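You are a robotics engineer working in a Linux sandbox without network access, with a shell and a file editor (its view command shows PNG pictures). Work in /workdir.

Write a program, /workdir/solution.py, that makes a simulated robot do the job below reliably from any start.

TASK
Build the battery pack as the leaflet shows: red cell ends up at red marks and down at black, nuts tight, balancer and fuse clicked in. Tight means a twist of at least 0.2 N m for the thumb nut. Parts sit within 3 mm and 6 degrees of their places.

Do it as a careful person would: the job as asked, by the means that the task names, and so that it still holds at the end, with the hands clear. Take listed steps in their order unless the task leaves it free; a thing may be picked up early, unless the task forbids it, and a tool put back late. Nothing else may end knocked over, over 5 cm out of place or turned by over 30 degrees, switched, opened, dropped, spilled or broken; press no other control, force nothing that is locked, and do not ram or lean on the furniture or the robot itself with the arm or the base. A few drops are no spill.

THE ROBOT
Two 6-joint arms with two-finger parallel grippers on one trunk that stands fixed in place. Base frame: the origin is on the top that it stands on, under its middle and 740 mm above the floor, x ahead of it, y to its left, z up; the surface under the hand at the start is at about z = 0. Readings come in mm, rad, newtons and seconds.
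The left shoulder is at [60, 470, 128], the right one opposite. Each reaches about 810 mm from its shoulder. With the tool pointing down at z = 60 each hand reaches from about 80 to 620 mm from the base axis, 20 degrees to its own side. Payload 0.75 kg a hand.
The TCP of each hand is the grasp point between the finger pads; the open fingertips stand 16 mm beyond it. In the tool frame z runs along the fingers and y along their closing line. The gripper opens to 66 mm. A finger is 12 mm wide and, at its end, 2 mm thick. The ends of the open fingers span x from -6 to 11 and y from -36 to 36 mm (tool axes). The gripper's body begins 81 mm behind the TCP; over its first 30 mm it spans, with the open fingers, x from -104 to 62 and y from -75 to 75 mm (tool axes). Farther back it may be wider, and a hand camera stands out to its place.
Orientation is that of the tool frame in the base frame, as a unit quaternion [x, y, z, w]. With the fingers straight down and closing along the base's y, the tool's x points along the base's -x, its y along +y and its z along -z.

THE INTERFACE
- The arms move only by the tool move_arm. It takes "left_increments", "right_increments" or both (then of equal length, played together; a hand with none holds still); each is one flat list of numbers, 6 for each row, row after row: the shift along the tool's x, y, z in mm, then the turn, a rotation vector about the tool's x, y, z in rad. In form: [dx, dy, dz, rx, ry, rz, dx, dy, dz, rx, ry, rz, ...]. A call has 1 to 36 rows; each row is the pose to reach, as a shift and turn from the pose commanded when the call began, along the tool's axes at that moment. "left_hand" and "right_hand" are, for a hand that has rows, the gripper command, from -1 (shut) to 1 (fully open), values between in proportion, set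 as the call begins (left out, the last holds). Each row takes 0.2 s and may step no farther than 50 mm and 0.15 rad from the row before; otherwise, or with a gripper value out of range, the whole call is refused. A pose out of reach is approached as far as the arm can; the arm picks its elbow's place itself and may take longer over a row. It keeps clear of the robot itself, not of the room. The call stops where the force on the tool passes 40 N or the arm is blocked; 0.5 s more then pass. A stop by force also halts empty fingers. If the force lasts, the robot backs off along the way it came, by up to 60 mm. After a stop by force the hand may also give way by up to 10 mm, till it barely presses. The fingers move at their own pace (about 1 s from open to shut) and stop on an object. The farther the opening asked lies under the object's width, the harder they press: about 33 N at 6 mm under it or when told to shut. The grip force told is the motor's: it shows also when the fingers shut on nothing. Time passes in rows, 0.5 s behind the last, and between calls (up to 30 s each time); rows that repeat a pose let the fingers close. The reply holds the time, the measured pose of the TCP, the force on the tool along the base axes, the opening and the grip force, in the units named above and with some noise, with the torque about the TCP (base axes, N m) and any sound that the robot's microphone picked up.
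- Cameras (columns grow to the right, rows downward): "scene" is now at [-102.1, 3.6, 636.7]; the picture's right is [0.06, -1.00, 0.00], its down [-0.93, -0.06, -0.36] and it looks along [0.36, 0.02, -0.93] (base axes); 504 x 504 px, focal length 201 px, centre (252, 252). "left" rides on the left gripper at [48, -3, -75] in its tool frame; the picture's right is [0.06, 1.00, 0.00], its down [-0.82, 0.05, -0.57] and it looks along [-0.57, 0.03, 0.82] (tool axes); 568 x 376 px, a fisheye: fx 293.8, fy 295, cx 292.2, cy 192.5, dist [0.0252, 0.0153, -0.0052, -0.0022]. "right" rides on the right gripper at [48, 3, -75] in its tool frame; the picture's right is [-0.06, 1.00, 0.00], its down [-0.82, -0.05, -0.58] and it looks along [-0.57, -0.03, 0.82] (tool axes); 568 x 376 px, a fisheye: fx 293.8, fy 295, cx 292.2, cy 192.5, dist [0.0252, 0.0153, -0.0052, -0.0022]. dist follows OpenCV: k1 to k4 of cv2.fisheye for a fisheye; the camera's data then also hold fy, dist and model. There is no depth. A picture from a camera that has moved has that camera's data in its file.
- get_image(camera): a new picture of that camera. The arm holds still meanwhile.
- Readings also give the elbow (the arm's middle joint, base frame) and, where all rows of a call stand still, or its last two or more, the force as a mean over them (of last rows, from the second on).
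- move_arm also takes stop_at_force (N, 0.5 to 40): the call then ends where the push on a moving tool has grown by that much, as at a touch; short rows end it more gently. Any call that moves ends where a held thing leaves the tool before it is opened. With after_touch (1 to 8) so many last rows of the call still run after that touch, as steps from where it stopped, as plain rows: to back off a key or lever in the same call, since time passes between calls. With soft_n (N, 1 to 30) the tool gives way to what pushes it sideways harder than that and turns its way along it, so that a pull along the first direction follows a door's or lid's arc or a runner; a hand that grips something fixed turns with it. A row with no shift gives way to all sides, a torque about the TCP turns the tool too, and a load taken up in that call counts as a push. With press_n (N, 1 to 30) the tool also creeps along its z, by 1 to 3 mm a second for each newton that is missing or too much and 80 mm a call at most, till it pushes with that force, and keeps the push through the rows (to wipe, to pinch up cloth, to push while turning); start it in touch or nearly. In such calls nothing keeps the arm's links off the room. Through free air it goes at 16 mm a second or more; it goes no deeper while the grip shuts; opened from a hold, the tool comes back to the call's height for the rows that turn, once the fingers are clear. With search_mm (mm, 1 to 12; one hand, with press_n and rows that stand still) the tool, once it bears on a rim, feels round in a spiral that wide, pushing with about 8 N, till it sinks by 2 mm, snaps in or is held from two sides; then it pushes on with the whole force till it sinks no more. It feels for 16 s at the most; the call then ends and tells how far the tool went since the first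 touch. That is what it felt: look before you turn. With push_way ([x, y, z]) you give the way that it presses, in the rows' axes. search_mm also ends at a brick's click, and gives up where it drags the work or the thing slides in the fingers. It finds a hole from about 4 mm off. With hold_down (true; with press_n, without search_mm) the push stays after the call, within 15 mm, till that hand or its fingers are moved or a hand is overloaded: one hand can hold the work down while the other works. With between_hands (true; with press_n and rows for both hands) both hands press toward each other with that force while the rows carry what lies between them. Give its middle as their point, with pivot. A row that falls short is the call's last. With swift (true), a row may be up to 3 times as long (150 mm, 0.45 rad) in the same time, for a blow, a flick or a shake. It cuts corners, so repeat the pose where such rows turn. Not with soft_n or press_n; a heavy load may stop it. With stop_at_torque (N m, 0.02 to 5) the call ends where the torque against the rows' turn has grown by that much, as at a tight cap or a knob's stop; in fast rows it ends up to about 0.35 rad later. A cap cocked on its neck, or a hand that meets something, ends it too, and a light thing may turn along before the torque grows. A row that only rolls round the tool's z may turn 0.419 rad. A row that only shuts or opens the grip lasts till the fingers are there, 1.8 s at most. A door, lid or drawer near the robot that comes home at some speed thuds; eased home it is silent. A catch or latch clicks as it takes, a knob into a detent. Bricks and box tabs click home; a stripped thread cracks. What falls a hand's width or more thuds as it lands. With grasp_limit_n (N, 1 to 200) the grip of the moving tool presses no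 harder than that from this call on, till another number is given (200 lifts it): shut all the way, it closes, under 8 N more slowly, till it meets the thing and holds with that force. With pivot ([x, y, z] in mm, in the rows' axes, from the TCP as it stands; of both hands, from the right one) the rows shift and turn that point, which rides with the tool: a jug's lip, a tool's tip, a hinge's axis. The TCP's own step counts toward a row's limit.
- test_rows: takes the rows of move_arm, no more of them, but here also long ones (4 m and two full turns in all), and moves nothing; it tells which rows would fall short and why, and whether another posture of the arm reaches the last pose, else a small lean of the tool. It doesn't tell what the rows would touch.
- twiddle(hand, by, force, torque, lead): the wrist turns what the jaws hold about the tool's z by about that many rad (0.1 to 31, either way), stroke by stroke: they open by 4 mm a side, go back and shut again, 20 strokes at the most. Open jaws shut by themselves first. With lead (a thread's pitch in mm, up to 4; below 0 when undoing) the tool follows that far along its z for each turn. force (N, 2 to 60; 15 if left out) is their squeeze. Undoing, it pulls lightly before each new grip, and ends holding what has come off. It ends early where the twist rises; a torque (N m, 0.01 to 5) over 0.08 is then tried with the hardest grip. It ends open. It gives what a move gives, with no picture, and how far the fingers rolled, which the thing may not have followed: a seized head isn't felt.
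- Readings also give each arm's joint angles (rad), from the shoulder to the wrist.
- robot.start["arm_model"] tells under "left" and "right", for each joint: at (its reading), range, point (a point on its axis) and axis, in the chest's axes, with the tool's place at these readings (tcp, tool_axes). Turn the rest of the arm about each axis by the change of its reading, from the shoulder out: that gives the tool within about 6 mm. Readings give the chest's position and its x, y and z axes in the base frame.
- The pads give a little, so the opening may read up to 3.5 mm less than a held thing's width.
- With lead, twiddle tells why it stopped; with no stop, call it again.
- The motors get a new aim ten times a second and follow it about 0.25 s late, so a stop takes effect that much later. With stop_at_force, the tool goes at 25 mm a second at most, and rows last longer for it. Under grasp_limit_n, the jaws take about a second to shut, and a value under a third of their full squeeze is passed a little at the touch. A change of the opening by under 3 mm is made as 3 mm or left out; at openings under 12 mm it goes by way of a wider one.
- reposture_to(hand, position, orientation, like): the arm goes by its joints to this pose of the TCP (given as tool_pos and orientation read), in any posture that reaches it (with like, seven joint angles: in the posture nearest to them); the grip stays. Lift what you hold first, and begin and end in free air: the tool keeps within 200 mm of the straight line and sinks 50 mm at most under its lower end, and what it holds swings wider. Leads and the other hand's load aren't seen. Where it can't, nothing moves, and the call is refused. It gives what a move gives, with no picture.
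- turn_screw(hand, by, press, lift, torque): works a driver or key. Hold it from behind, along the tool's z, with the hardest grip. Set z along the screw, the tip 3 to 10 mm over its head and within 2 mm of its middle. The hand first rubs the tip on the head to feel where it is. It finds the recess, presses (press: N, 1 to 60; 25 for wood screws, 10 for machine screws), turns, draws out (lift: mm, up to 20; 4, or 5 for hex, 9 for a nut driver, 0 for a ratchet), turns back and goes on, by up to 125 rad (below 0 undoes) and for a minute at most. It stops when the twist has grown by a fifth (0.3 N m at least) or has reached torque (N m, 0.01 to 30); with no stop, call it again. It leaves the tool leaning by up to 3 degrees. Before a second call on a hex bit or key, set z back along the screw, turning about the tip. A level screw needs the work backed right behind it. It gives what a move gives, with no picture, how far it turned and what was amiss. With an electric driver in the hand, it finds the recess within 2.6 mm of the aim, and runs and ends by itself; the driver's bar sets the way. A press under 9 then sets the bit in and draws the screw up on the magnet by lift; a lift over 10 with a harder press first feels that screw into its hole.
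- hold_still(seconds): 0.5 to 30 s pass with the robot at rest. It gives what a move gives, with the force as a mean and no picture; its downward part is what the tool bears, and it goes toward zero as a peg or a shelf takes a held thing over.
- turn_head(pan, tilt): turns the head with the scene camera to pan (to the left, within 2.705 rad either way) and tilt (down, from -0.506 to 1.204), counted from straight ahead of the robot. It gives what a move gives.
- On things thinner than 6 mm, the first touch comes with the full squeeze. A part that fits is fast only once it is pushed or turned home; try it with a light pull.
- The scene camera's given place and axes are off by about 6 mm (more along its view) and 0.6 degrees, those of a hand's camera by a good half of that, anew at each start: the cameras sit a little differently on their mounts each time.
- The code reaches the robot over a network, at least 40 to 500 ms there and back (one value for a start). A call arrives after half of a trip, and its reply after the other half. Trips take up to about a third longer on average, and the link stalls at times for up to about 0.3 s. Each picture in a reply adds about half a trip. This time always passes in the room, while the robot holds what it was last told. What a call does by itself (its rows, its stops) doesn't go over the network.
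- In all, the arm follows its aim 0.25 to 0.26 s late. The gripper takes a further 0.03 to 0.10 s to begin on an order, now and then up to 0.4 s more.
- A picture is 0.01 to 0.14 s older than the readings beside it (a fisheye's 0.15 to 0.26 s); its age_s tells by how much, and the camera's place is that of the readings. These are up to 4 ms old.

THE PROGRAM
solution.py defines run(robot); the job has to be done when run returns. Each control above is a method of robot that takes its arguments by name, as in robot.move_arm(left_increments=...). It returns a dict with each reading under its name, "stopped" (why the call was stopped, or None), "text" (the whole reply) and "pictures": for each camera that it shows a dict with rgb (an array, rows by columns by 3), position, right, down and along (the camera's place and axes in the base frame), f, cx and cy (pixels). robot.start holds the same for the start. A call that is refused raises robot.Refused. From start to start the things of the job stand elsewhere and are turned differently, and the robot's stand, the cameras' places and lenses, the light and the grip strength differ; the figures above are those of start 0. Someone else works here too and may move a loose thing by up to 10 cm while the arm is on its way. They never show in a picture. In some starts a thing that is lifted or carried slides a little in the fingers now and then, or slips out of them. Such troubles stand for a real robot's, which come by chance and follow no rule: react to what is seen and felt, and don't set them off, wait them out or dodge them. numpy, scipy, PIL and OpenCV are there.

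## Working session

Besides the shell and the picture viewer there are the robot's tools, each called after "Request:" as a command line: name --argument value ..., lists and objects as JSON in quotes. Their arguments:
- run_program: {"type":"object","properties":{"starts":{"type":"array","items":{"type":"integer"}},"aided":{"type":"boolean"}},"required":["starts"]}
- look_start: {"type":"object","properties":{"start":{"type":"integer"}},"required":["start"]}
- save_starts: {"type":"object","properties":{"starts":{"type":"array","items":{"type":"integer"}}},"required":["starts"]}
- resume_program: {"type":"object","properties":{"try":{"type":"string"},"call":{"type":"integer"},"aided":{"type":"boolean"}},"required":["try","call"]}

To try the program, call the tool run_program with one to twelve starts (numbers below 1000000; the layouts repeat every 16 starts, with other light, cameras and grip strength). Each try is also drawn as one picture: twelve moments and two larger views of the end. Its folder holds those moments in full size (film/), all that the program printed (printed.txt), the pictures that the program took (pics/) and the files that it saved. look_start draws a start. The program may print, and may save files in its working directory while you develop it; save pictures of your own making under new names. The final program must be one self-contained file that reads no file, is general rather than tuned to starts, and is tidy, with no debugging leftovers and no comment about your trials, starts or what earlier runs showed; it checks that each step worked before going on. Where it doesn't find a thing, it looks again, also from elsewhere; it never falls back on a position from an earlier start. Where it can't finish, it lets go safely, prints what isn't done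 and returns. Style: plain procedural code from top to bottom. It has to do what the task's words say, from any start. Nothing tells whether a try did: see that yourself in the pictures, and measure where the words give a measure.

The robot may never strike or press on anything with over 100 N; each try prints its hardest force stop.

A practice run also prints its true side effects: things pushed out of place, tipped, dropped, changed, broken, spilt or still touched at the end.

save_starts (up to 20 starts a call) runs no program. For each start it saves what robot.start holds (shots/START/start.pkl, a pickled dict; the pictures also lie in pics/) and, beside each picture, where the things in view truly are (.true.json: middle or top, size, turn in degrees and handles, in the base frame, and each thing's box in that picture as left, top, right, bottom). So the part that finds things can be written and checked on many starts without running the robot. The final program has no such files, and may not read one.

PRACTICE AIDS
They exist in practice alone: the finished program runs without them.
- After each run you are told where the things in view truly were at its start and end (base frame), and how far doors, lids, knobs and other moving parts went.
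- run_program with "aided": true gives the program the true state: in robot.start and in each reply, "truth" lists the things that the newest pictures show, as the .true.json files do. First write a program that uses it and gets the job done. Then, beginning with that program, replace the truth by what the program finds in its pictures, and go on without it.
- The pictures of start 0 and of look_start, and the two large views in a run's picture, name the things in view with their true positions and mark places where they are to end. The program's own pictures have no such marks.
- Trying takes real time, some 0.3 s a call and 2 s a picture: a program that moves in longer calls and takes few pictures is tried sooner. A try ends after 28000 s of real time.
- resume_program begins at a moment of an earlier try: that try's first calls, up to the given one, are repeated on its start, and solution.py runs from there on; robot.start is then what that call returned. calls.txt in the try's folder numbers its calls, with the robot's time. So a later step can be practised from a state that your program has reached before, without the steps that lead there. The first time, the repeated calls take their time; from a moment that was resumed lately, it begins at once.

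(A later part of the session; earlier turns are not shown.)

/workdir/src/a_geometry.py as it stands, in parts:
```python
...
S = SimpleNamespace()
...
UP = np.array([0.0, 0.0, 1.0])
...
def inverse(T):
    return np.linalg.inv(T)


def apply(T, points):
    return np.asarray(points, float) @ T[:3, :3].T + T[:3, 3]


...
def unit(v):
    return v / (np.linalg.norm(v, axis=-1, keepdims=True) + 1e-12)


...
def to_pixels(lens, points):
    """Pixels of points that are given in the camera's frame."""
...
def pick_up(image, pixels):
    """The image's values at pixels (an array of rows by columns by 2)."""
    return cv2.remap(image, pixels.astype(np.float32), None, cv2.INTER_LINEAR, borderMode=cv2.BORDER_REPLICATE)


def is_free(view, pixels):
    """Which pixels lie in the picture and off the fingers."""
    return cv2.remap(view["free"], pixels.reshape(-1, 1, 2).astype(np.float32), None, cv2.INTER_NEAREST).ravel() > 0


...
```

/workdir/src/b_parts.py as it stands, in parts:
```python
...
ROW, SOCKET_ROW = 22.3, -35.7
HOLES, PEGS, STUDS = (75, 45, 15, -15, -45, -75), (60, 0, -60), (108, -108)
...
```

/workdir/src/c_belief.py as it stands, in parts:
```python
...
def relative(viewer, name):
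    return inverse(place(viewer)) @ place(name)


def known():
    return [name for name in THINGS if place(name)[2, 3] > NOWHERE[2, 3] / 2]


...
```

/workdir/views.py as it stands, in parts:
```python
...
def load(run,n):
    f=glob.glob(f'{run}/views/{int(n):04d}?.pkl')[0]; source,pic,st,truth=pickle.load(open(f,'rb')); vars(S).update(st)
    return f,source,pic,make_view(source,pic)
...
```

```bash
cd /workdir && cat src/d_motion.py exp1.py hooks.py build.py lib.py views.py
```

```text
# ---------------------------------------------------------------- the arms

JOINTS = [0, 1, 3, 4, 5, 6]
DEAD_BAND = np.array([5, 9, 7, 3, 4, 5]) / 1000


def arm_from(model, chest):
    tool = pose(model["tcp"])
    tool[:3, :3] = Rotation.from_matrix(np.transpose(model["tool_axes"])).as_matrix()
    return SimpleNamespace(at=np.array(model["at"])[JOINTS], limits=np.array(model["range"])[JOINTS].T,
                           points=apply(chest, model["point"])[JOINTS], tool=chest @ tool,
                           axes=unit(np.array(model["axis"])[JOINTS] @ chest[:3, :3].T))


def forward(hand, joints):
    """The tool's pose at these joint angles, and its Jacobian."""
    arm, T, axes, points = S.arm[hand], np.eye(4), [], []
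    for axis, point, angle in zip(arm.axes, arm.points, joints - arm.at):
        axes.append(T[:3, :3] @ axis)
        points.append(apply(T, point))
        turn = pose(turn=axis * angle)
        T = T @ shifted(turn, point - apply(turn, point))
    T = T @ arm.tool
    return T, np.c_[np.cross(axes, T[:3, 3] - points), axes].T


def backward(hand, goal, joints):
    """Joint angles, from those given, that bring the tool to a pose, and by how many mm it falls short."""
    scale = np.array([1, 1, 1, 200, 200, 200])
    for _ in range(40):
        T, J = forward(hand, joints)
        error, J = apart(T, goal) * scale, J * scale[:, None]
        if abs(error).max() < 0.01:
            break
        step = np.linalg.solve(J.T @ J + 9 * np.eye(6), J.T @ error)
        joints = np.clip(joints + step * min(1, 0.4 / abs(step).max()), *S.arm[hand].limits)
    return joints, abs(error).max()


def note(reply):
    """Keeps the readings of a reply."""
    S.reply = reply
    for hand in HANDS:
        S.read[hand] = pose(reply[hand + "_tool_pos"], Rotation.from_quat(reply[hand + "_orientation"]).as_rotvec())
        S.gap[hand] = reply[hand + "_finger_gap"]
        S.joints[hand] = np.array(reply[hand + "_joint angles"])[JOINTS]
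    return reply["stopped"]


def joints_for(hand, goal, near):
    """Joint angles at which the hand truly has a pose."""
    return backward(hand, moved(goal, -apart(np.eye(4), S.pose[hand])), near)[0]


def present_joints(hand):
    return backward(hand, S.read[hand], S.joints[hand])[0]


def send(hand, aims, **options):
    """One call whose rows are these joint aims. Friction keeps a joint a dead band behind its last aim."""
    start = inverse(forward(hand, present_joints(hand) + DEAD_BAND * S.slack[hand])[0])
    rows = [apart(np.eye(4), start @ forward(hand, aim)[0]) for aim in aims]
    return note(S.robot.move_arm(**{hand + "_increments": np.round(rows, 5).ravel().tolist()}, **options))


def play(hand, path, **options):
    """Moves through joint angles, one set a row, leading each joint by its dead band. Tells why it stopped, if so."""
    while path:
        joints, slack, aims = present_joints(hand), S.slack[hand], []
        for following in path[:35]:
            slack = np.clip(slack + (following - joints) / 0.001, -1, 1)
            joints = following
            aims.append(joints + DEAD_BAND * slack)
        path = path[35:]
        stopped = send(hand, aims + aims[-1:], **options)
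        S.slack[hand] = slack
        if stopped:
            return stopped


def go(hand, goals, pace=35, **options):
    """Moves the hand along straight lines through poses, by so many mm a row."""
    start, path = place(hand), [present_joints(hand)]
    for goal in goals:
        step = apart(start, goal)
        count = int(np.ceil(max(np.linalg.norm(step[:3]) / pace, np.linalg.norm(step[3:]) / 0.1, 1)))
        for i in range(count):
            path.append(joints_for(hand, between(start, goal, (i + 1) / count), path[-1]))
        start = goal
    return play(hand, path[1:], **options)


def swing(hand, joints, **options):
    """Moves the hand by its joints."""
    start = present_joints(hand)
    poses = [forward(hand, start + share * (joints - start))[0] for share in np.linspace(0, 1, 21)]
    steps = np.array([apart(a, b) for a, b in zip(poses, poses[1:])])
    count = int(20 * max(np.linalg.norm(steps[:, :3], axis=1).max() / 35, np.linalg.norm(steps[:, 3:], axis=1).max() / 0.1)) + 1
    return play(hand, [start + (i + 1) / count * (joints - start) for i in range(count)], **options)


def settle(hand, goal, way=-UP, within=0.5, tries=4):
    """Brings the hand closely to a pose near by. Each joint comes in from the side that suits a next move that way."""
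    wanted = joints_for(hand, goal, present_joints(hand))
    onward = joints_for(hand, shifted(goal, 20 * way), wanted) - wanted
    for _ in range(tries):
        error, miss = wanted - present_joints(hand), apart(place(hand), goal)
        matters = abs(onward) > 0.002
        if np.linalg.norm(miss * (1, 1, 1, 100, 100, 100)) < within and (S.slack[hand] * onward > 0)[matters].all():
            break
        side = np.sign(np.where(matters, onward, np.where(abs(S.slack[hand]) > 0.9, S.slack[hand], error)))
        turn_back = (error * side < -0.0004) | (S.slack[hand] * side < 0.9)
        final = wanted + DEAD_BAND * side
        first = final - 3 * DEAD_BAND * side * turn_back
        stopped = send(hand, [first, first, (first + 2 * final) / 3, final, final] if turn_back.any() else [final, final])
        S.slack[hand] = side
        if stopped:
            return stopped


def set_grip(hand, gap, **options):
    """Opens or shuts the fingers to a gap in mm."""
    return note(S.robot.move_arm(**{hand + "_increments": [0.0] * 12, hand + "_hand": gap / 33 - 1}, **options))


def downward(point, yaw, lean=0.0):
    """The hand pointing down, its camera toward -x at yaw 0, leaning so that the fingers point away from the camera."""
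    return flat(*point, yaw) @ pose(turn=(0, np.pi - lean, 0))


def bearing(hand, point):
    way = point - S.arm[hand].points[0]
    return np.arctan2(way[1], way[0])


def posture(hand, goal):
    """Joint angles for a pose with the elbow up, and by how many mm it falls short."""
    arm, joints = S.arm[hand], S.arm[hand].at.copy()
    swivel = bearing(hand, goal[:3, 3]) - bearing(hand, arm.tool[:3, 3])
    joints[0] += swivel * arm.axes[0, 2]
    joints[5] = 0
    joints[5] = turn_of(inverse(forward(hand, joints)[0]) @ goal)[2] * np.sign(arm.axes[5] @ arm.tool[:3, 2])
    return backward(hand, goal, joints)
def look(source,names):
    view=take_view(source)
    return view,[see(view,n) for n in names]
def over(hand,point,height,yaw,lean=-12*DEG):
    T=downward((0,0,0),yaw,lean); return shifted(T,point+height*UP-apply(T,S.pose[hand+' camera'][:3,3]))
def rise(hand,z): 
    T=place(hand); return shifted(T,max(0,z-T[2,3])*UP)
def body(robot):
    begin(robot); st=robot.start
    print([calibrate(h,st['pictures'][h]) for h in HANDS])
    v=make_view('scene',st['pictures']['scene'])
    for c,(x,y) in zip(CELLS,TRAY_HOLES): put(c,flat(x,y,5),'cell tray',doubt(1,.3,1,1))
    for n in('bar','parts tray','base','cell tray','frame'):
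        find(v,n,[flat(0,0,0,y*DEG) for y in range(-45,46,9)],grid(flat(130,0,0),180,420,12),least=0.5)
    h='right'; T=place('parts tray'); g=over(h,T[:3,3],270,yaw_of(T)); go(h,[rise(h,240),g])
    v,_=look(h,['parts tray','base','bar'])
    T=place('parts tray'); spots=grid(T@pose((0,0,8)),66,102,6); yaws=[flat(0,0,0,yaw_of(T)+a*DEG) for a in(-30,0,30)]
    for n in('balancer','fuse'): put(n,flat(*HOLDERS[n],10),'parts tray',doubt(1,.5,1,1)); see(v,n)
    for n in LINKS: print(n,find(v,n,yaws,spots,'parts tray'),S.pose[n][:3,3])
    for n in NUTS: print(n,find(v,n,yaws[:1],spots,'parts tray'),S.pose[n][:3,3])
    go(h,[downward((200,-400,220),0)])
    h='left'; T=place('cell tray'); go(h,[rise(h,240),over(h,T[:3,3],300,yaw_of(T))])
    v,_=look(h,['cell tray','base','frame']); up={}
    for c,(x,y) in zip(CELLS,TRAY_HOLES):
        sh=[]
        for T in(flat(x,y,5),flat(x,y,75)@OVER):
            put(c,T,'cell tray',doubt(1,.3,1,1)); p,col=patch(v,c,known()); sh.append(likeness(v,apply(relative('left camera',c),p)[None],col)[0])
        up[c]=sh[0]>sh[1]; print(c,sh)
        put(c,flat(x,y,5) if up[c] else flat(x,y,75)@OVER,'cell tray',doubt(1,.3,1,1))
    for c in CELLS: see(v,c)
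    mark('survey')
    ups=[c for c in CELLS if up[c]];downs=[c for c in CELLS if not up[c]]
    for c,hole in zip(ups[:3]+downs,(0,2,4,1,3)):
        print('---',c,hole)
        top=lambda: middle_of(c)+35*UP
        seat=flat(ROW,HOLES[hole],8) if up[c] else flat(ROW,HOLES[hole],78)@OVER
        yaw=bearing(h,top()); grip=lambda up: downward(top()+(up-4)*UP,yaw)@pose((-2,0,0))
        go(h,[rise(h,190),grip(115),grip(45)],left_hand=42/33-1); look(h,['cell tray',c])
        go(h,[grip(25)],pace=15); look(h,['cell tray',c]); settle(h,grip(23),within=1.2,tries=2)
        go(h,[grip(0)],pace=10); look(h,['cell tray',c]); print('grip miss',six(apart(place(h),grip(0))))
        set_grip(h,0); carry(c,h); loosen(c,doubt(1.5,1,2,2)); look(h,['cell tray',c])
        go(h,[shifted(place(h),30*UP)],pace=12);go(h,[rise(h,190)]); loosen(c,doubt(1.5,1,2,2)); look(h,['cell tray',c]); print('in hand',six(apart(np.eye(4),S.pose[c])))
        def goal(up):
            T=place('base')@seat; H=T@inverse(S.pose[c]); a=wrap(yaw_of(place('base'))-80*DEG+np.pi-yaw_of(H))
            return shifted(T@pose(turn=(0,0,a*np.sign(T[2,2])))@inverse(S.pose[c]),up*UP)
        go(h,[goal(118),goal(60)]); loosen(c,doubt(.2,.2,.2,.2)); look(h,['base',c])
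        go(h,[goal(34)],pace=12); loosen(c,doubt(.2,.2,.2,.2)); look(h,['base',c]); print('miss',six(apart(place(h),goal(34))))
        settle(h,goal(31),within=.7); print('miss',six(apart(place(h),goal(31))))
        go(h,[goal(-3)],pace=5,stop_at_force=15); print('miss',six(apart(place(h),goal(0))))
        loosen(c,doubt(.5,.5,1,1)); look(h,['base',c]); print('miss',six(apart(place(h),goal(0))))
        set_grip(h,34); put(c,seat,'base',doubt(.4,.3,.5,.5))
        go(h,[shifted(place(h),45*UP)],pace=15); look(h,['base',c]); print('seated',six(apart(seat,S.pose[c])))
        mark(f'cell{hole}')
run=guarded(body)
# ---- development hooks
import pickle,time,os,sys,traceback,glob
np.set_printoptions(precision=1,suppress=True,linewidth=200)
DEV=SimpleNamespace(calls=0,views=[],log=[],t0=time.time(),truth=None,quiet=False)
def snapshot(): return {k:(dict(v) if isinstance(v,dict) else v.copy() if isinstance(v,np.ndarray) else v) for k,v in vars(S).items() if k not in('robot','reply')}
def mark(tag):
    pickle.dump((DEV.calls,snapshot()),open(f'mark_{tag}.pkl','wb')); print(f'== mark {tag} call {DEV.calls} t={S.reply.get("time_s")} real={time.time()-DEV.t0:.0f}')
def restore(path,robot):
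    DEV.calls,st=pickle.load(open(path,'rb')); vars(S).update(st); S.robot=robot; note(robot.start)
def six(d): return np.r_[d[:3],d[3:]/DEG]
class Spy:
    def __init__(s,r): s.r=r; s.start=r.start; s.Refused=r.Refused
    def __getattr__(s,n):
        f=getattr(s.r,n)
        def g(**k):
            out=f(**k); DEV.calls+=1
            if out.get('truth'): DEV.truth=out['truth']
            if n!='get_image':
                h='left' if 'left_increments' in k or k.get('hand')=='left' else 'right'
                opts={a:b for a,b in k.items() if not a.endswith('increments')}
                extra=[l for l in out['text'].split('\n') if not l.startswith(('left','right','time','chest','head'))]
                DEV.log.append((DEV.calls,n,k,{a:b for a,b in out.items() if a!='pictures'}))
                print(f"   [{DEV.calls}] {n[:4]} {h[0]} r{len(k.get(h+'_increments',[]))//6} {opts or ''} t={out['time_s']} p={out[h+'_tool_pos']} F={out[h+'_contact_force']} gap={out[h+'_finger_gap']} {out['stopped'] or ''} {' '.join(extra)[:300]}")
            return out
        return g
_make_view=make_view
def make_view(source,picture):
    v=_make_view(source,picture); v['n']=DEV.calls
    os.makedirs('views',exist_ok=True); v['file']=f'views/{DEV.calls:04d}{source[0]}.pkl'
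    pickle.dump((source,picture,snapshot(),DEV.truth),open(v['file'],'wb'))
    return v
_see=see;_fit=fit
def fit(view,name,search=True):
    r=_fit(view,name,search); DEV.share=r[0]; return r
def see(view,name,*a,**k):
    before=relative(view['camera'],name); t=time.time(); r=_see(view,name,*a,**k)
    d=apart(np.eye(4),inverse(before)@relative(view['camera'],name))
    if r is not None: print(f"   <{view['n']}> {name}: {DEV.share:.2f} {'' if r else 'NOT SEEN'} step {six(d)} ({time.time()-t:.1f}s)")
    else: print(f"   <{view['n']}> {name}: out of sight")
    pickle.dump(dict(S.pose),open(view['file']+'.after','wb'))
    return r
def guarded(body):
    def run(robot):
        try: body(Spy(robot))
        except Exception: traceback.print_exc(file=sys.stdout)
        finally:
            pickle.dump(DEV.log,open('calls.pkl','wb')); print(' '*2000); print('real',round(time.time()-DEV.t0),'calls',DEV.calls)
    return run
import sys,glob
parts=sorted(glob.glob('/workdir/src/[a-y]_*.py'))
text=''.join(open(p).read() for p in parts)
for extra in sys.argv[1:]: text+='\n\n'+open(extra).read()
open('/workdir/solution.py','w').write(text)
import glob,pickle,sys,time,json,os
for _p in sorted(glob.glob('/workdir/src/[a-y]_*.py')): exec(compile(open(_p).read(),_p,'exec'))
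from show import grid as sheet
np.set_printoptions(precision=2,suppress=True,linewidth=200)
def overlay(view,rgb,names=None,sc=2):
    im=cv2.resize(np.uint8(rgb),None,fx=sc,fy=sc,interpolation=cv2.INTER_CUBIC); cam=view['camera']
    for n in names or known():
        e,st=visible_edges(view,place(cam),form_of(n),place(n),scenery())
        if not len(e): continue
        px,nr,_=edge_pixels(view,relative(cam,n),e); o,w=nearest_edges(view,px,nr,st,2)
        for u,ok in zip(px,(w>.4)&(abs(o)<1)): cv2.circle(im,(int((u[0]+.5)*sc*16-8),int((u[1]+.5)*sc*16-8)),9,(0,255,0) if ok else (255,0,255),-1,cv2.LINE_AA,4)
    return im
# python3 views.py RUN out.png cols scale [raw] [crop=x0,y0,x1,y1] n...
from lib import *
import lib
def load(run,n):
    f=glob.glob(f'{run}/views/{int(n):04d}?.pkl')[0]; source,pic,st,truth=pickle.load(open(f,'rb')); vars(S).update(st)
    return f,source,pic,make_view(source,pic)
if __name__=='__main__':
    run,out,cols,sc=sys.argv[1:5]; ims=[]; raw='raw' in sys.argv; sc=float(sc)
    crop=[list(map(int,a[5:].split(','))) for a in sys.argv if a.startswith('crop=')]
    for n in [a for a in sys.argv[5:] if a.isdigit()]:
        f,source,pic,v=load(run,n)
        if os.path.exists(f+'.after'): S.pose=pickle.load(open(f+'.after','rb'))
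        im=cv2.resize(pic['rgb'],None,fx=sc,fy=sc,interpolation=cv2.INTER_CUBIC) if raw else overlay(v,pic['rgb'],sc=sc)
        if crop: x0,y0,x1,y1=[int(c*sc) for c in crop[0]]; im=im[y0:y1,x0:x1]
        ims.append((n,im))
    sheet(ims,out,int(cols),1)
```

```bash
cd /workdir && ls start0/pics runs runs/006_start0 v | head -100; cat show.py; cat exp2.py | head -30; tail -30 runs/006_start0/calls.txt
```

```text
runs:
002_start1
003_start0
004_start0
004_start5
005_start3
006_start0
006_start3
007_start0
007_start3
007_start5
007_start8

runs/006_start0:
calls.pkl
calls.txt
film
film.png
mark_cell0.pkl
mark_cell1.pkl
mark_cell2.pkl
mark_cell3.pkl
mark_cell4.pkl
mark_survey.pkl
pics
printed.txt
solution.py
views

start0/pics:
000_left.json
000_left.png
000_right.json
000_right.png
000_scene.json
000_scene.png

v:
a.png
all.png
b.png
c.png
d.png
o.txt
o2.txt
s0.png
import pickle,sys
from PIL import Image, ImageDraw
import numpy as np
def grid(ims,out,cols=2,scale=1.7):
    o=[]
    for t,a in ims:
        im=Image.fromarray(np.asarray(a,np.uint8)); im=im.resize((int(im.width*scale),int(im.height*scale)),Image.BICUBIC)
        ImageDraw.Draw(im).text((4,4),str(t),fill=(255,255,0)); o.append(im)
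    w=max(i.width for i in o);h=max(i.height for i in o)
    W=Image.new('RGB',(w*cols,h*((len(o)+cols-1)//cols)))
    for k,i in enumerate(o): W.paste(i,((k%cols)*w,(k//cols)*h))
    W.save(out)
if __name__=='__main__':
    run,out,scale,cols=sys.argv[1:5]
    L=pickle.load(open(run+'/log.pkl','rb'))['log']
    grid([(a+' '+L[int(a)]['tag'],L[int(a)]['pic']['rgb']) for a in sys.argv[5:]],out,int(cols),float(scale))
def body(robot):
    begin(robot); st=robot.start
    print([calibrate(h,st['pictures'][h]) for h in HANDS])
    go('right',[downward((200,-400,220),0)])
    h='left'; go(h,[downward((200,60,200),-80*DEG)])
    q=present_joints(h); T=forward(h,q)[0]
    dq=backward(h,shifted(T,(0,0,-10)),q)[0]-q
    away=np.where(abs(dq)>.008,np.sign(dq),1)*np.maximum(abs(dq),3.2*DEAD_BAND)
    print(away*1000)
    def raw(offs):
        rows=[apart(np.eye(4),inverse(T)@forward(h,q+o)[0]) for o in offs]
        note(robot.r.move_arm(left_increments=np.round(rows,5).ravel().tolist())); return apart(T,S.read[h])
    styles={}
    for n in(2,4,8): styles[f'ramp{n}']=[-away*.5,-away,-away]+[-away*(1-(i+1)/n) for i in range(n)]+[0*away]
    styles['ease']=[-away*.5,-away,-away]+[-away*k for k in(.7,.4,.2,.08,0,0)]
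    styles['dither']=[away*k for k in(-.9,.75,-.62,.52,-.43,.35,-.28,.22,-.15,.08,0,0)]
    styles['dither2']=[away*k for k in(-.7,-.7,.55,.55,-.42,-.42,.3,.3,-.2,-.2,0,0)]
    for name,offs in styles.items():
        R=np.array([six(raw(offs)) for i in range(9)])
        np.set_printoptions(precision=2); print(name,'mean',R.mean(0),'sd',R.std(0))
    for k,(L,Rr) in enumerate(((downward((200,90,260),-90*DEG,0),downward((200,-120,330),90*DEG,70*DEG)),(downward((200,90,260),0,0),None))):
        go('left',[L])
        if Rr is not None:
            go('right',[downward((200,-220,330),60*DEG,0)]); q0=present_joints('right'); qq,e=backward('right',Rr,q0); print(qq,e); swing('right',qq)
        take_view('right'); take_view('scene')
        set_grip('left',14); take_view('right'); set_grip('left',66)
run=guarded(body)
100 161.9 s move_arm
101 164.3 s move_arm
102 164.5 s get_image
103 167.3 s move_arm
104 168.8 s move_arm
105 169.0 s get_image
106 172.8 s move_arm
107 173.0 s get_image
108 174.8 s move_arm
109 175.0 s get_image
110 176.8 s move_arm
111 177.0 s get_image
112 178.8 s move_arm
113 179.0 s get_image
114 181.1 s move_arm
115 182.6 s move_arm
116 182.8 s get_image
117 186.5 s move_arm
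118 186.7 s get_image
119 189.1 s move_arm
120 189.3 s get_image
121 191.6 s move_arm
122 193.3 s move_arm
123 195.0 s move_arm
124 196.8 s move_arm
125 199.3 s move_arm
126 199.5 s get_image
127 202.5 s move_arm
128 204.0 s move_arm
129 204.2 s get_image
```

View /workdir/start0/pics/000_scene.png

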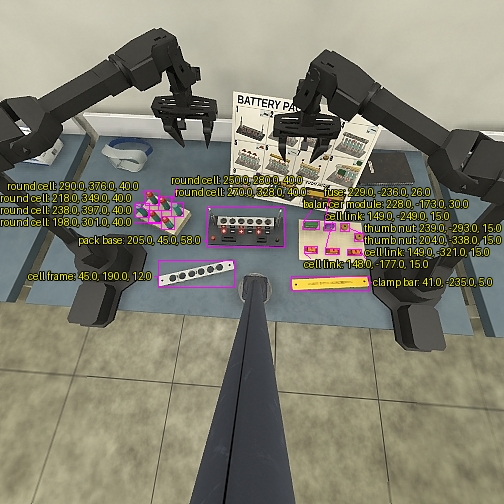

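```bash
cd /workdir && export OMP_NUM_THREADS=1 && ls runs/006_start0/views | grep -v after | tr '\n' ' '; python3 views.py runs/006_start0 v/a.png 2 1.5 2 118 126 129; tail -45 runs/006_start0/printed.txt | cut -c1-220 | grep -v '^ *$'
```

```text
0000l.pkl 0000r.pkl 0000s.pkl 0002r.pkl 0005l.pkl 0007l.pkl 0009l.pkl 0013l.pkl 0015l.pkl 0018l.pkl 0020l.pkl 0022l.pkl 0028l.pkl 0031l.pkl 0033l.pkl 0035l.pkl 0039l.pkl 0041l.pkl 0044l.pkl 0046l.pkl 0048l.pkl 0054l.pkl 0057l.pkl 0059l.pkl 0061l.pkl 0064l.pkl 0066l.pkl 0069l.pkl 0071l.pkl 0073l.pkl 0079l.pkl 0082l.pkl 0084l.pkl 0086l.pkl 0089l.pkl 0091l.pkl 0094l.pkl 0096l.pkl 0098l.pkl 0102l.pkl 0105l.pkl 0107l.pkl 0109l.pkl 0111l.pkl 0113l.pkl 0116l.pkl 0118l.pkl 0120l.pkl 0126l.pkl 0129l.pkl == mark cell1 call 105 t=168.8 real=315
--- cell 4 3
   [106] move l r12 {'left_hand': 0.2727272727272727} t=172.8 p=[252.9, 276.7, 119.5] F=[0.0, -0.9, 2.3] gap=41.8  
   <107> cell tray: 0.83  step [-2.9  3.5 -1.4  0.   1.1 -0.5] (0.4s)
   <107> cell 4: 0.66  step [-0.2  0.9  1.   1.2  0.1 -0.2] (0.1s)
   [108] move l r3  t=174.8 p=[252.2, 278.1, 95.6] F=[2.3, 0.2, 4.2] gap=41.8  
   <109> cell tray: 0.82  step [ 0.1  0.1  0.  -0.2  0.1 -0.2] (0.1s)
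   <109> cell 4: 0.49 NOT SEEN step [-0.  0.  0.  0. -0. -0.] (0.0s)
   [110] move l r4  t=176.8 p=[252.9, 276.9, 72.4] F=[0.0, -1.2, 2.8] gap=41.8  
   <111> cell tray: 0.84  step [-0.4 -0.3 -0.2 -0.1  0.1 -0.1] (0.1s)
   <111> cell 4: 0.28 NOT SEEN step [ 0.  0.  0. -0.  0. -0.] (0.1s)
grip miss [-0.8  0.9 -0.8 -0.1  0.2 -0.1]
   [112] move l r2 {'left_hand': -1.0} t=178.8 p=[252.6, 278.2, 71.6] F=[-3.4, 2.5, 2.0] gap=20.0  
   <113> cell tray: 0.81  step [ 0.1 -0.2  0.2 -0.1  0.1 -0. ] (0.1s)
   <113> cell 4: 0.29 NOT SEEN step [ 0. -0.  0.  0. -0. -0.] (0.4s)
   [114] move l r4  t=181.1 p=[252.6, 277.9, 101.4] F=[-1.0, -0.6, -5.8] gap=20.0  
   [115] move l r4  t=182.6 p=[250.5, 280.6, 191.0] F=[-0.6, -1.2, -5.2] gap=20.0  
   <116> cell tray: 0.80  step [-0.4  2.6  0.9  0.2 -0.   0.3] (0.4s)
   <116> cell 4: 0.51 NOT SEEN step [-0.  0.  0. -0. -0. -0.] (0.3s)
in hand [  2.3   0.2  -3.9   0.1  -0.2 158.1]
   [117] move l r11  t=186.5 p=[228.5, 24.8, 137.5] F=[0.0, -1.6, 2.9] gap=20.0  
   <118> base: 0.89  step [ 1.7 -7.   0.9 -1.  -0.6  0.7] (0.6s)
   <118> cell 4: 0.78  step [ 0.2  0.4  2.4 -0.1  0.1  0.3] (0.4s)
   [119] move l r3  t=189.1 p=[229.1, 26.7, 114.1] F=[2.9, -5.5, 0.5] gap=20.0  
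   <120> base: 0.88  step [-0.3 -0.3 -0.2 -0.1  0.  -0.2] (0.3s)
   <120> cell 4: 0.69  step [-0.1 -0.  -0.2  0.  -0.  -0.1] (0.1s)
miss [-0.7 -1.4  1.1 -0.5  0.1  0.3]
   [121] move l r5  t=191.6 p=[229.4, 25.9, 112.7] F=[1.6, -0.1, 2.8] gap=20.0  
   [122] move l r5  t=193.3 p=[231.1, 25.8, 110.9] F=[1.5, -1.2, 2.4] gap=20.0  
   [123] move l r5  t=195.0 p=[229.1, 27.2, 111.1] F=[-0.3, 3.0, 1.3] gap=20.0  
   [124] move l r5  t=196.8 p=[230.1, 24.2, 113.3] F=[0.9, -2.6, 2.0] gap=20.0  
miss [-0.6  1.7 -1.2  0.3  0.  -0.2]
   [125] move l r9 {'stop_at_force': 15} t=199.3 p=[228.3, 24.7, 83.0] F=[1.9, -4.4, 10.4] gap=20.0  
miss [ 1.2  1.2 -1.9  0.5  0.3  0.1]
   <126> base: 0.86  step [-0.2 -0.4 -0.2 -0.1  0.1 -0.1] (0.3s)
   <126> cell 4: 0.50 NOT SEEN step [ 0. -0.  0. -0.  0.  0.] (0.4s)
miss [-0.1  0.5 -2.3  0.4  0.4  0. ]
   [127] move l r2 {'left_hand': 0.030303030303030276} t=202.5 p=[228.6, 23.7, 82.9] F=[2.1, -5.2, 1.6] gap=33.7  
   [128] move l r4  t=204.0 p=[227.8, 24.4, 123.0] F=[-0.1, 0.8, -4.4] gap=33.7  
   <129> base: 0.87  step [ 0.3  0.4  0.5  0.1 -0.1  0.1] (0.4s)
   <129> cell 4: 0.66  step [ 0.9  1.2 -0.9 -0.1 -0.4 -0. ] (0.2s)
seated [ 0.9 -0.9  0.7 -0.4  0.4 -0. ]
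== mark cell3 call 129 t=204.0 real=392
real 392 calls 129
```

View /workdir/v/a.png

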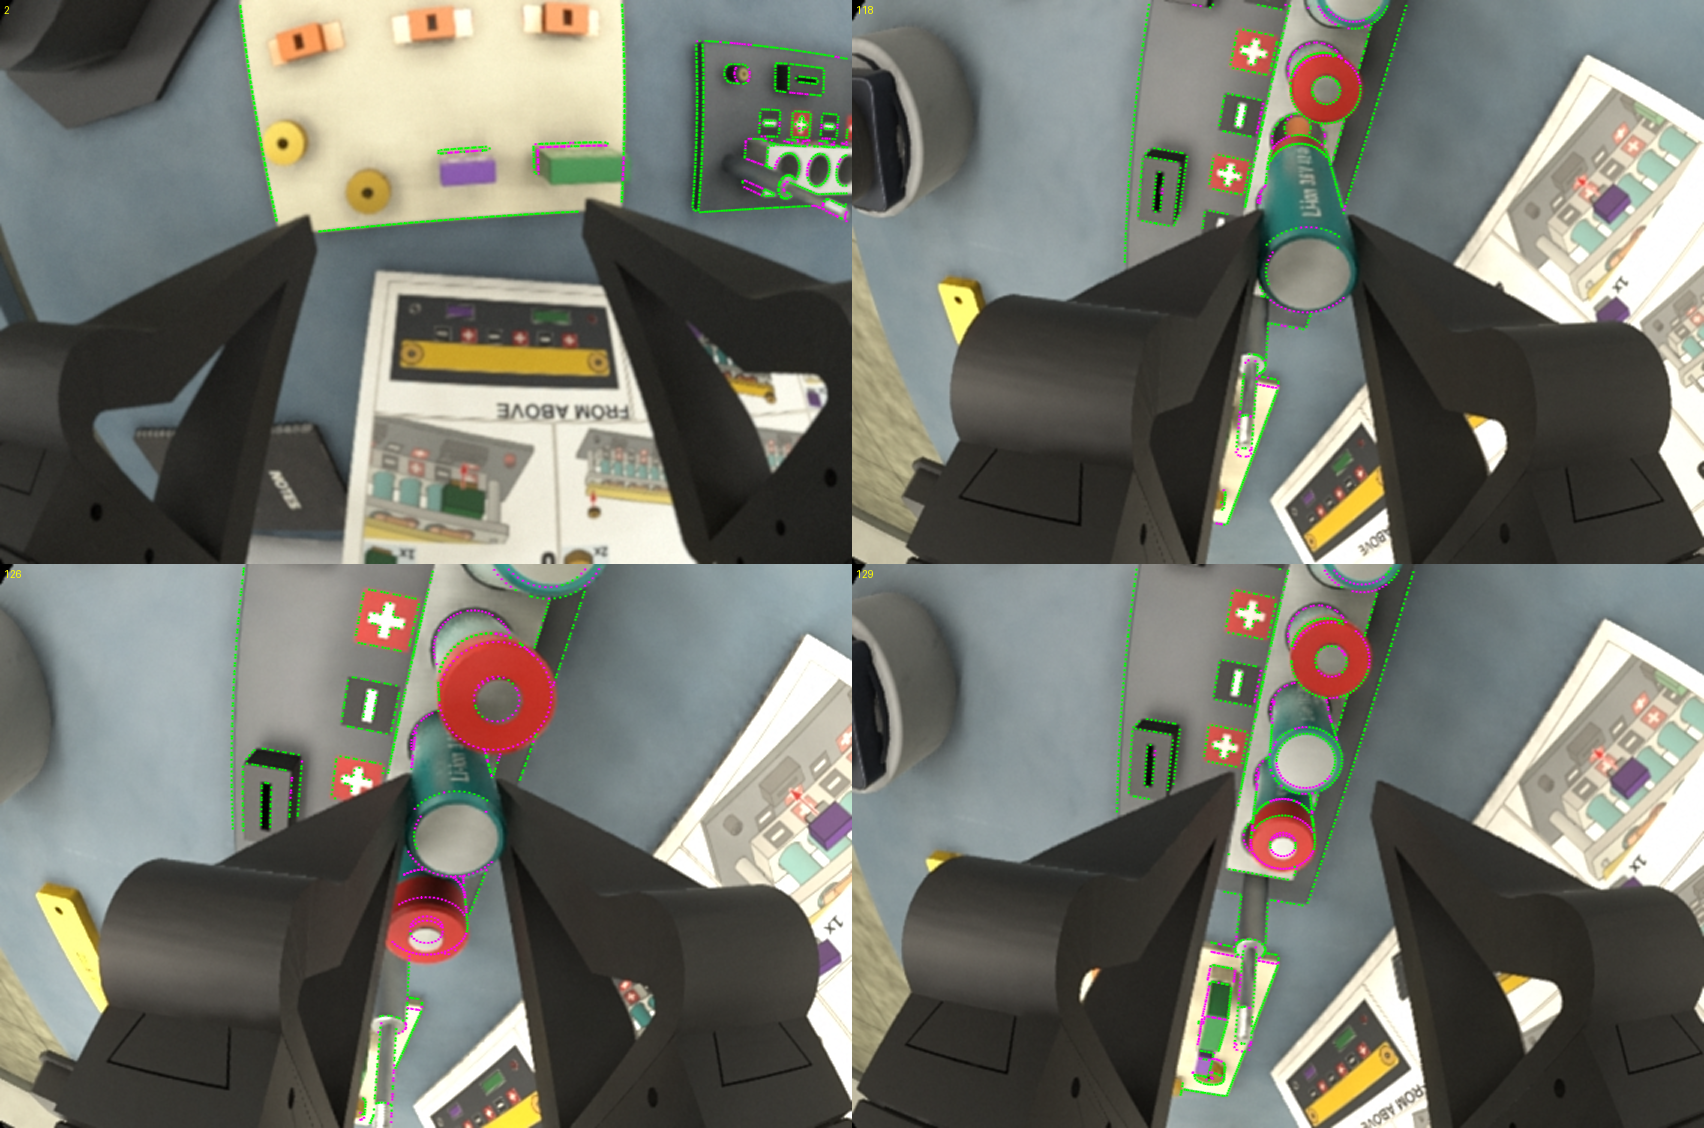

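```bash
cd /workdir && export OMP_NUM_THREADS=1 && cat > st.py <<'E'
from views import *
ims=[]
for run in('runs/006_start0','runs/006_start3'):
  for f in sorted(glob.glob(run+'/views/*l.pkl')):
    n=int(os.path.basename(f)[:4])
    if not os.path.exists(f+'.after'): continue
    f,source,pic,v=load(run,n); S.pose=pickle.load(open(f+'.after','rb'))
    if 'base' not in known(): continue
    R=relative('left camera','base')
    for y in STUDS:
        P=np.array([[ROW,y,z] for z in (68,100,110,114,116,120)]); C=apply(R,P); px=to_pixels(v,C)
        if is_free(v,px).all() and np.linalg.norm(C[3])<175:
            # rectified side view
            eye=inverse(R)[:3,3]; d=np.r_[eye[:2]-(ROW,y),0]; side=unit(np.cross(UP,d))
            u,z=np.meshgrid(np.arange(-10,10,.125),np.arange(126,60,-.125))
            W=np.array([ROW,y,0])+u[...,None]*side+z[...,None]*UP
            im=np.uint8(pick_up(np.float32(pic['rgb']),to_pixels(v,apply(R,W))))
            for zz in range(60,126,5): cv2.line(im,(0,int((126-zz)*8)),(12,int((126-zz)*8)),(255,0,0)); cv2.putText(im,str(zz),(14,int((126-zz)*8)+4),0,.35,(255,0,0))
            el=np.degrees(np.arctan2(eye[2]-114,np.linalg.norm(d)))
            ims.append((f'{n} el{el:.0f} d{np.linalg.norm(C[3]):.0f}',im))
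print(len(ims)); sheet(ims[:20],'v/a.png',10,1)
E
python3 st.py
```

```text
19
```

View /workdir/v/a.png

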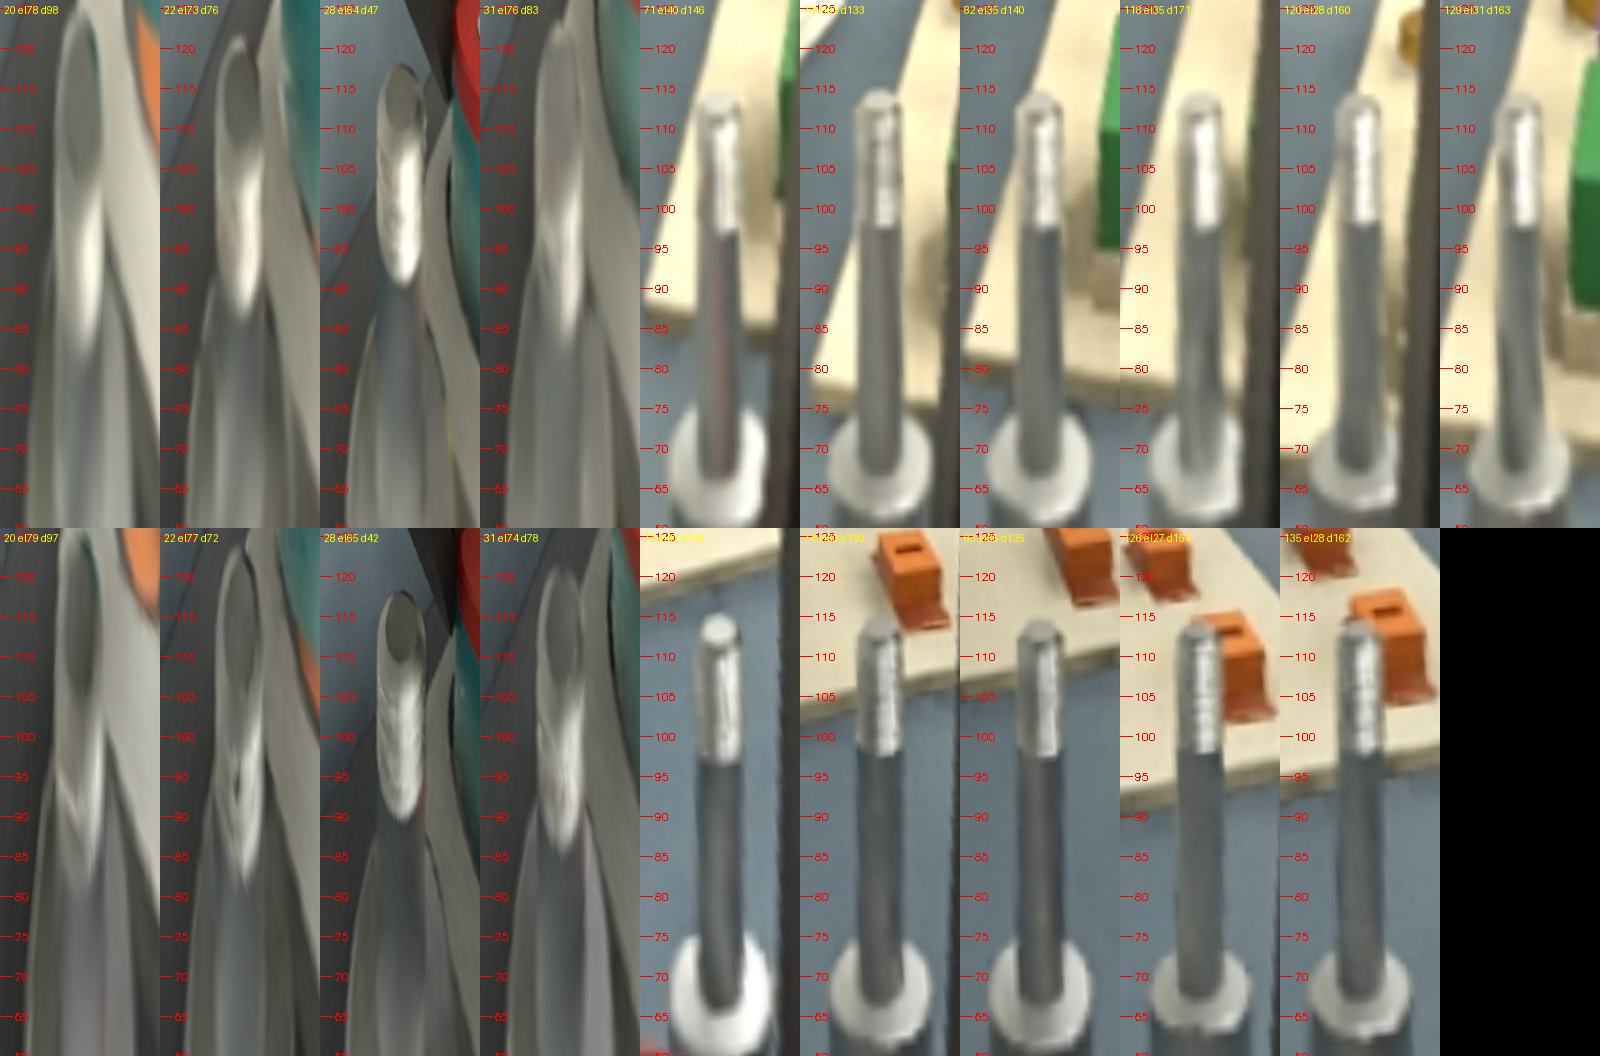

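```bash
cd /workdir && export OMP_NUM_THREADS=1 && cat > lf.py <<'E'
from lib import *
st=pickle.load(open('shots/0/start.pkl','rb'))
print(np.array(st['arm_model']['left']['range']).T, np.array(st['arm_model']['left']['point']), np.array(st['arm_model']['left']['axis']),st['arm_model']['left']['tcp'],sep='\n')
ims=[]
for k in range(16):
    st=pickle.load(open(f'shots/{k}/start.pkl','rb')); ims.append((k,st['pictures']['scene']['rgb'][60:360,60:460]))
sheet(ims,'v/a.png',4,1.0)
E
python3 lf.py
```

```text
[[-3.05 -1.82  0.    0.03 -3.05 -1.83 -3.05]
 [ 3.05  1.22  0.    3.11  3.05  2.2   3.05]]
[[ 60.  470.  -48. ]
 [ 60.  470.    0. ]
 [ 60.  470.    0. ]
 [149.4 390.4 281.5]
 [298.8 257.5 285.7]
 [373.5 191.  287.8]
 [371.7 192.5 183.1]]
[[ 0.    0.   -1.  ]
 [ 0.66  0.75  0.  ]
 [ 0.    0.    0.  ]
 [ 0.66  0.75  0.  ]
 [-0.75  0.66 -0.02]
 [ 0.66  0.75 -0.  ]
 [ 0.02 -0.01  1.  ]]
[370.2, 193.9, 88.1]
```

View /workdir/v/a.png

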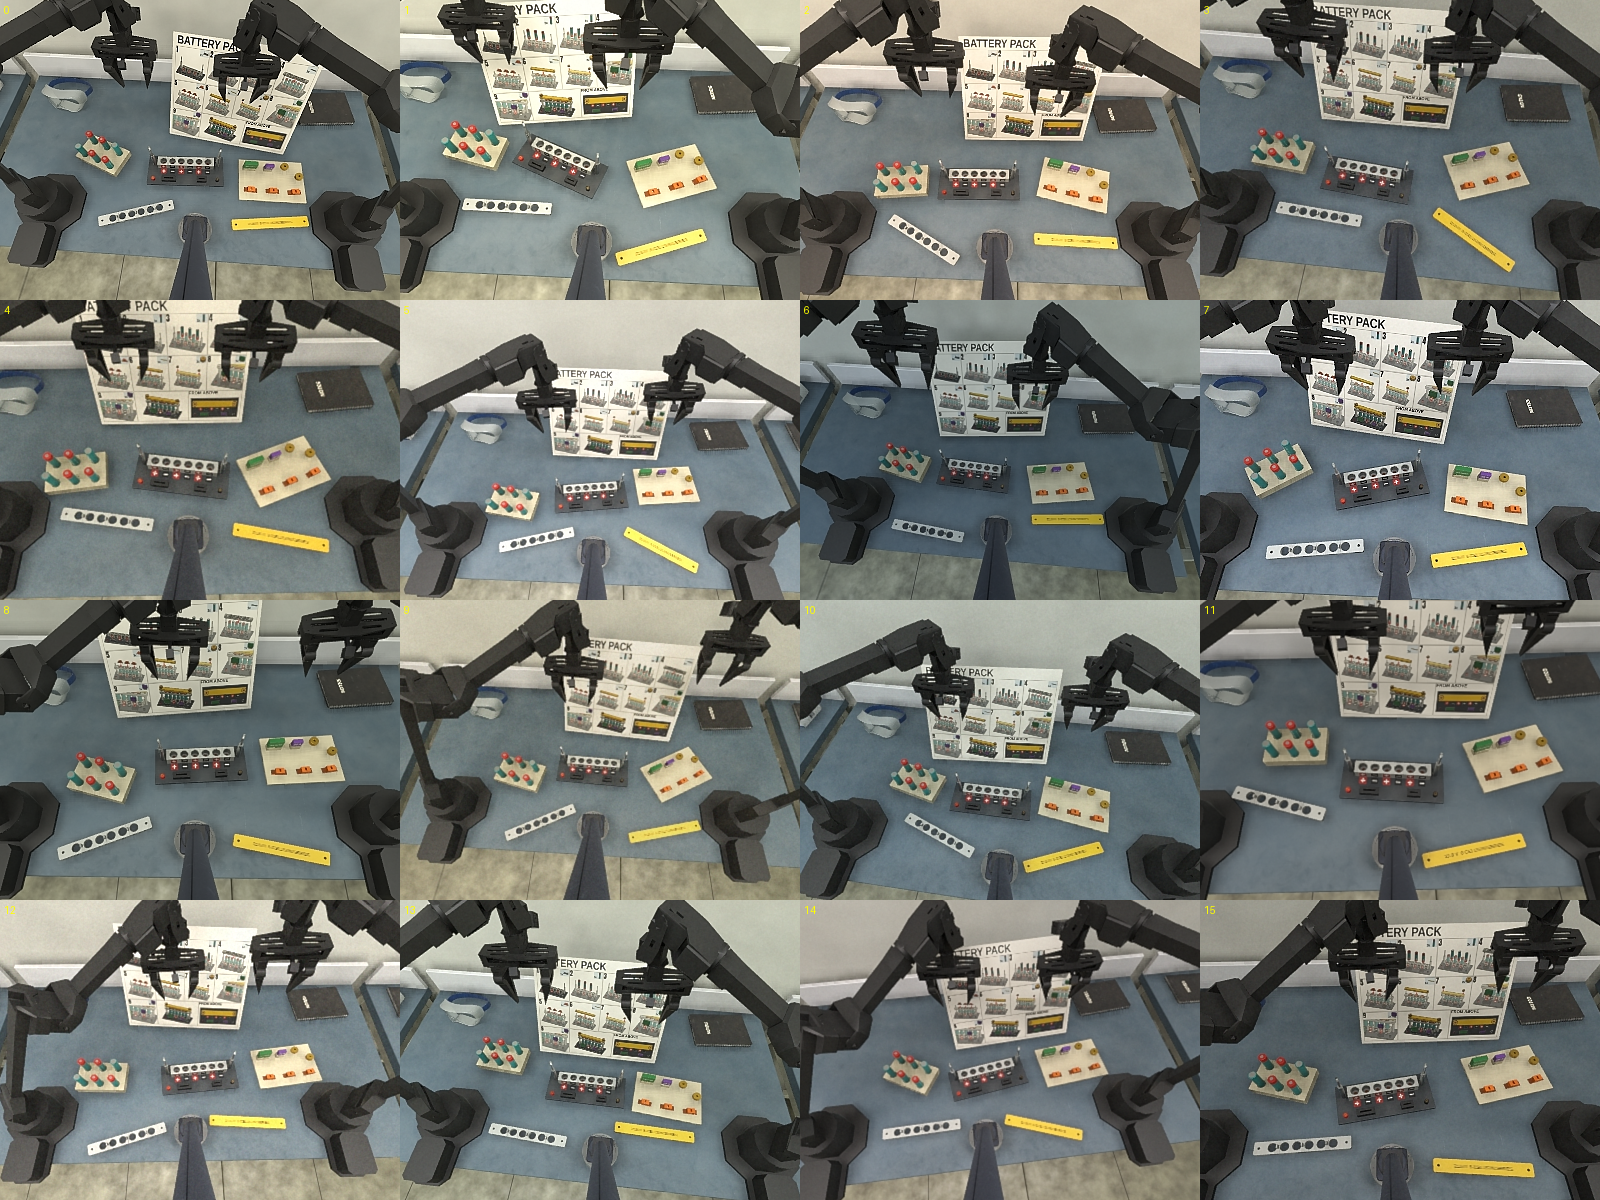

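```bash
cd /workdir && export OMP_NUM_THREADS=1 && ls runs/007_start0/views && cat > gs.py <<'E'
from views import *
ims=[]
for run,n in(('runs/007_start0',9),('runs/007_start0',12),('runs/007_start0',15),('runs/007_start0',18)):
    try: f,source,pic,v=load(run,n)
    except Exception as e: print(e); continue
    R=relative(v['camera'],'left'); eye=inverse(R)[:3,3]; print(n,source,eye,S.gap)
    a,z=np.meshgrid(np.arange(-130,130,1/3),np.arange(-170,40,1/3))
    W=np.stack([a,0*a,z],-1) if abs(eye[1])>abs(eye[0]) else np.stack([0*a,a,z],-1)
    im=np.uint8(np.clip(255*(pick_up(np.float32(pic['rgb']),to_pixels(v,apply(R,W)))/255)**.6,0,255))
    for k in range(-120,130,20): cv2.line(im,((k+130)*3,0),((k+130)*3,630),(255,0,0),1); cv2.putText(im,str(k),((k+130)*3+2,625),0,.35,(255,0,0))
    for k in range(-160,40,20): cv2.line(im,(0,(k+170)*3),(780,(k+170)*3),(255,0,0),1); cv2.putText(im,str(k),(2,(k+170)*3-2),0,.35,(255,0,0))
    ims.append((n,im))
sheet(ims,'v/a.png',2,1)
E
python3 gs.py
```

```text
0000l.pkl
0000r.pkl
0006r.pkl
0007s.pkl
0009r.pkl
0012r.pkl
0013s.pkl
0015r.pkl
9 right [-305.27   -2.16  -41.39] {'left': 13.7, 'right': 65.9}
12 right [   2.54 -300.85  -53.01] {'left': 65.9, 'right': 65.9}
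15 right [   3.34 -300.54  -52.5 ] {'left': 14.4, 'right': 65.9}
list index out of range
```

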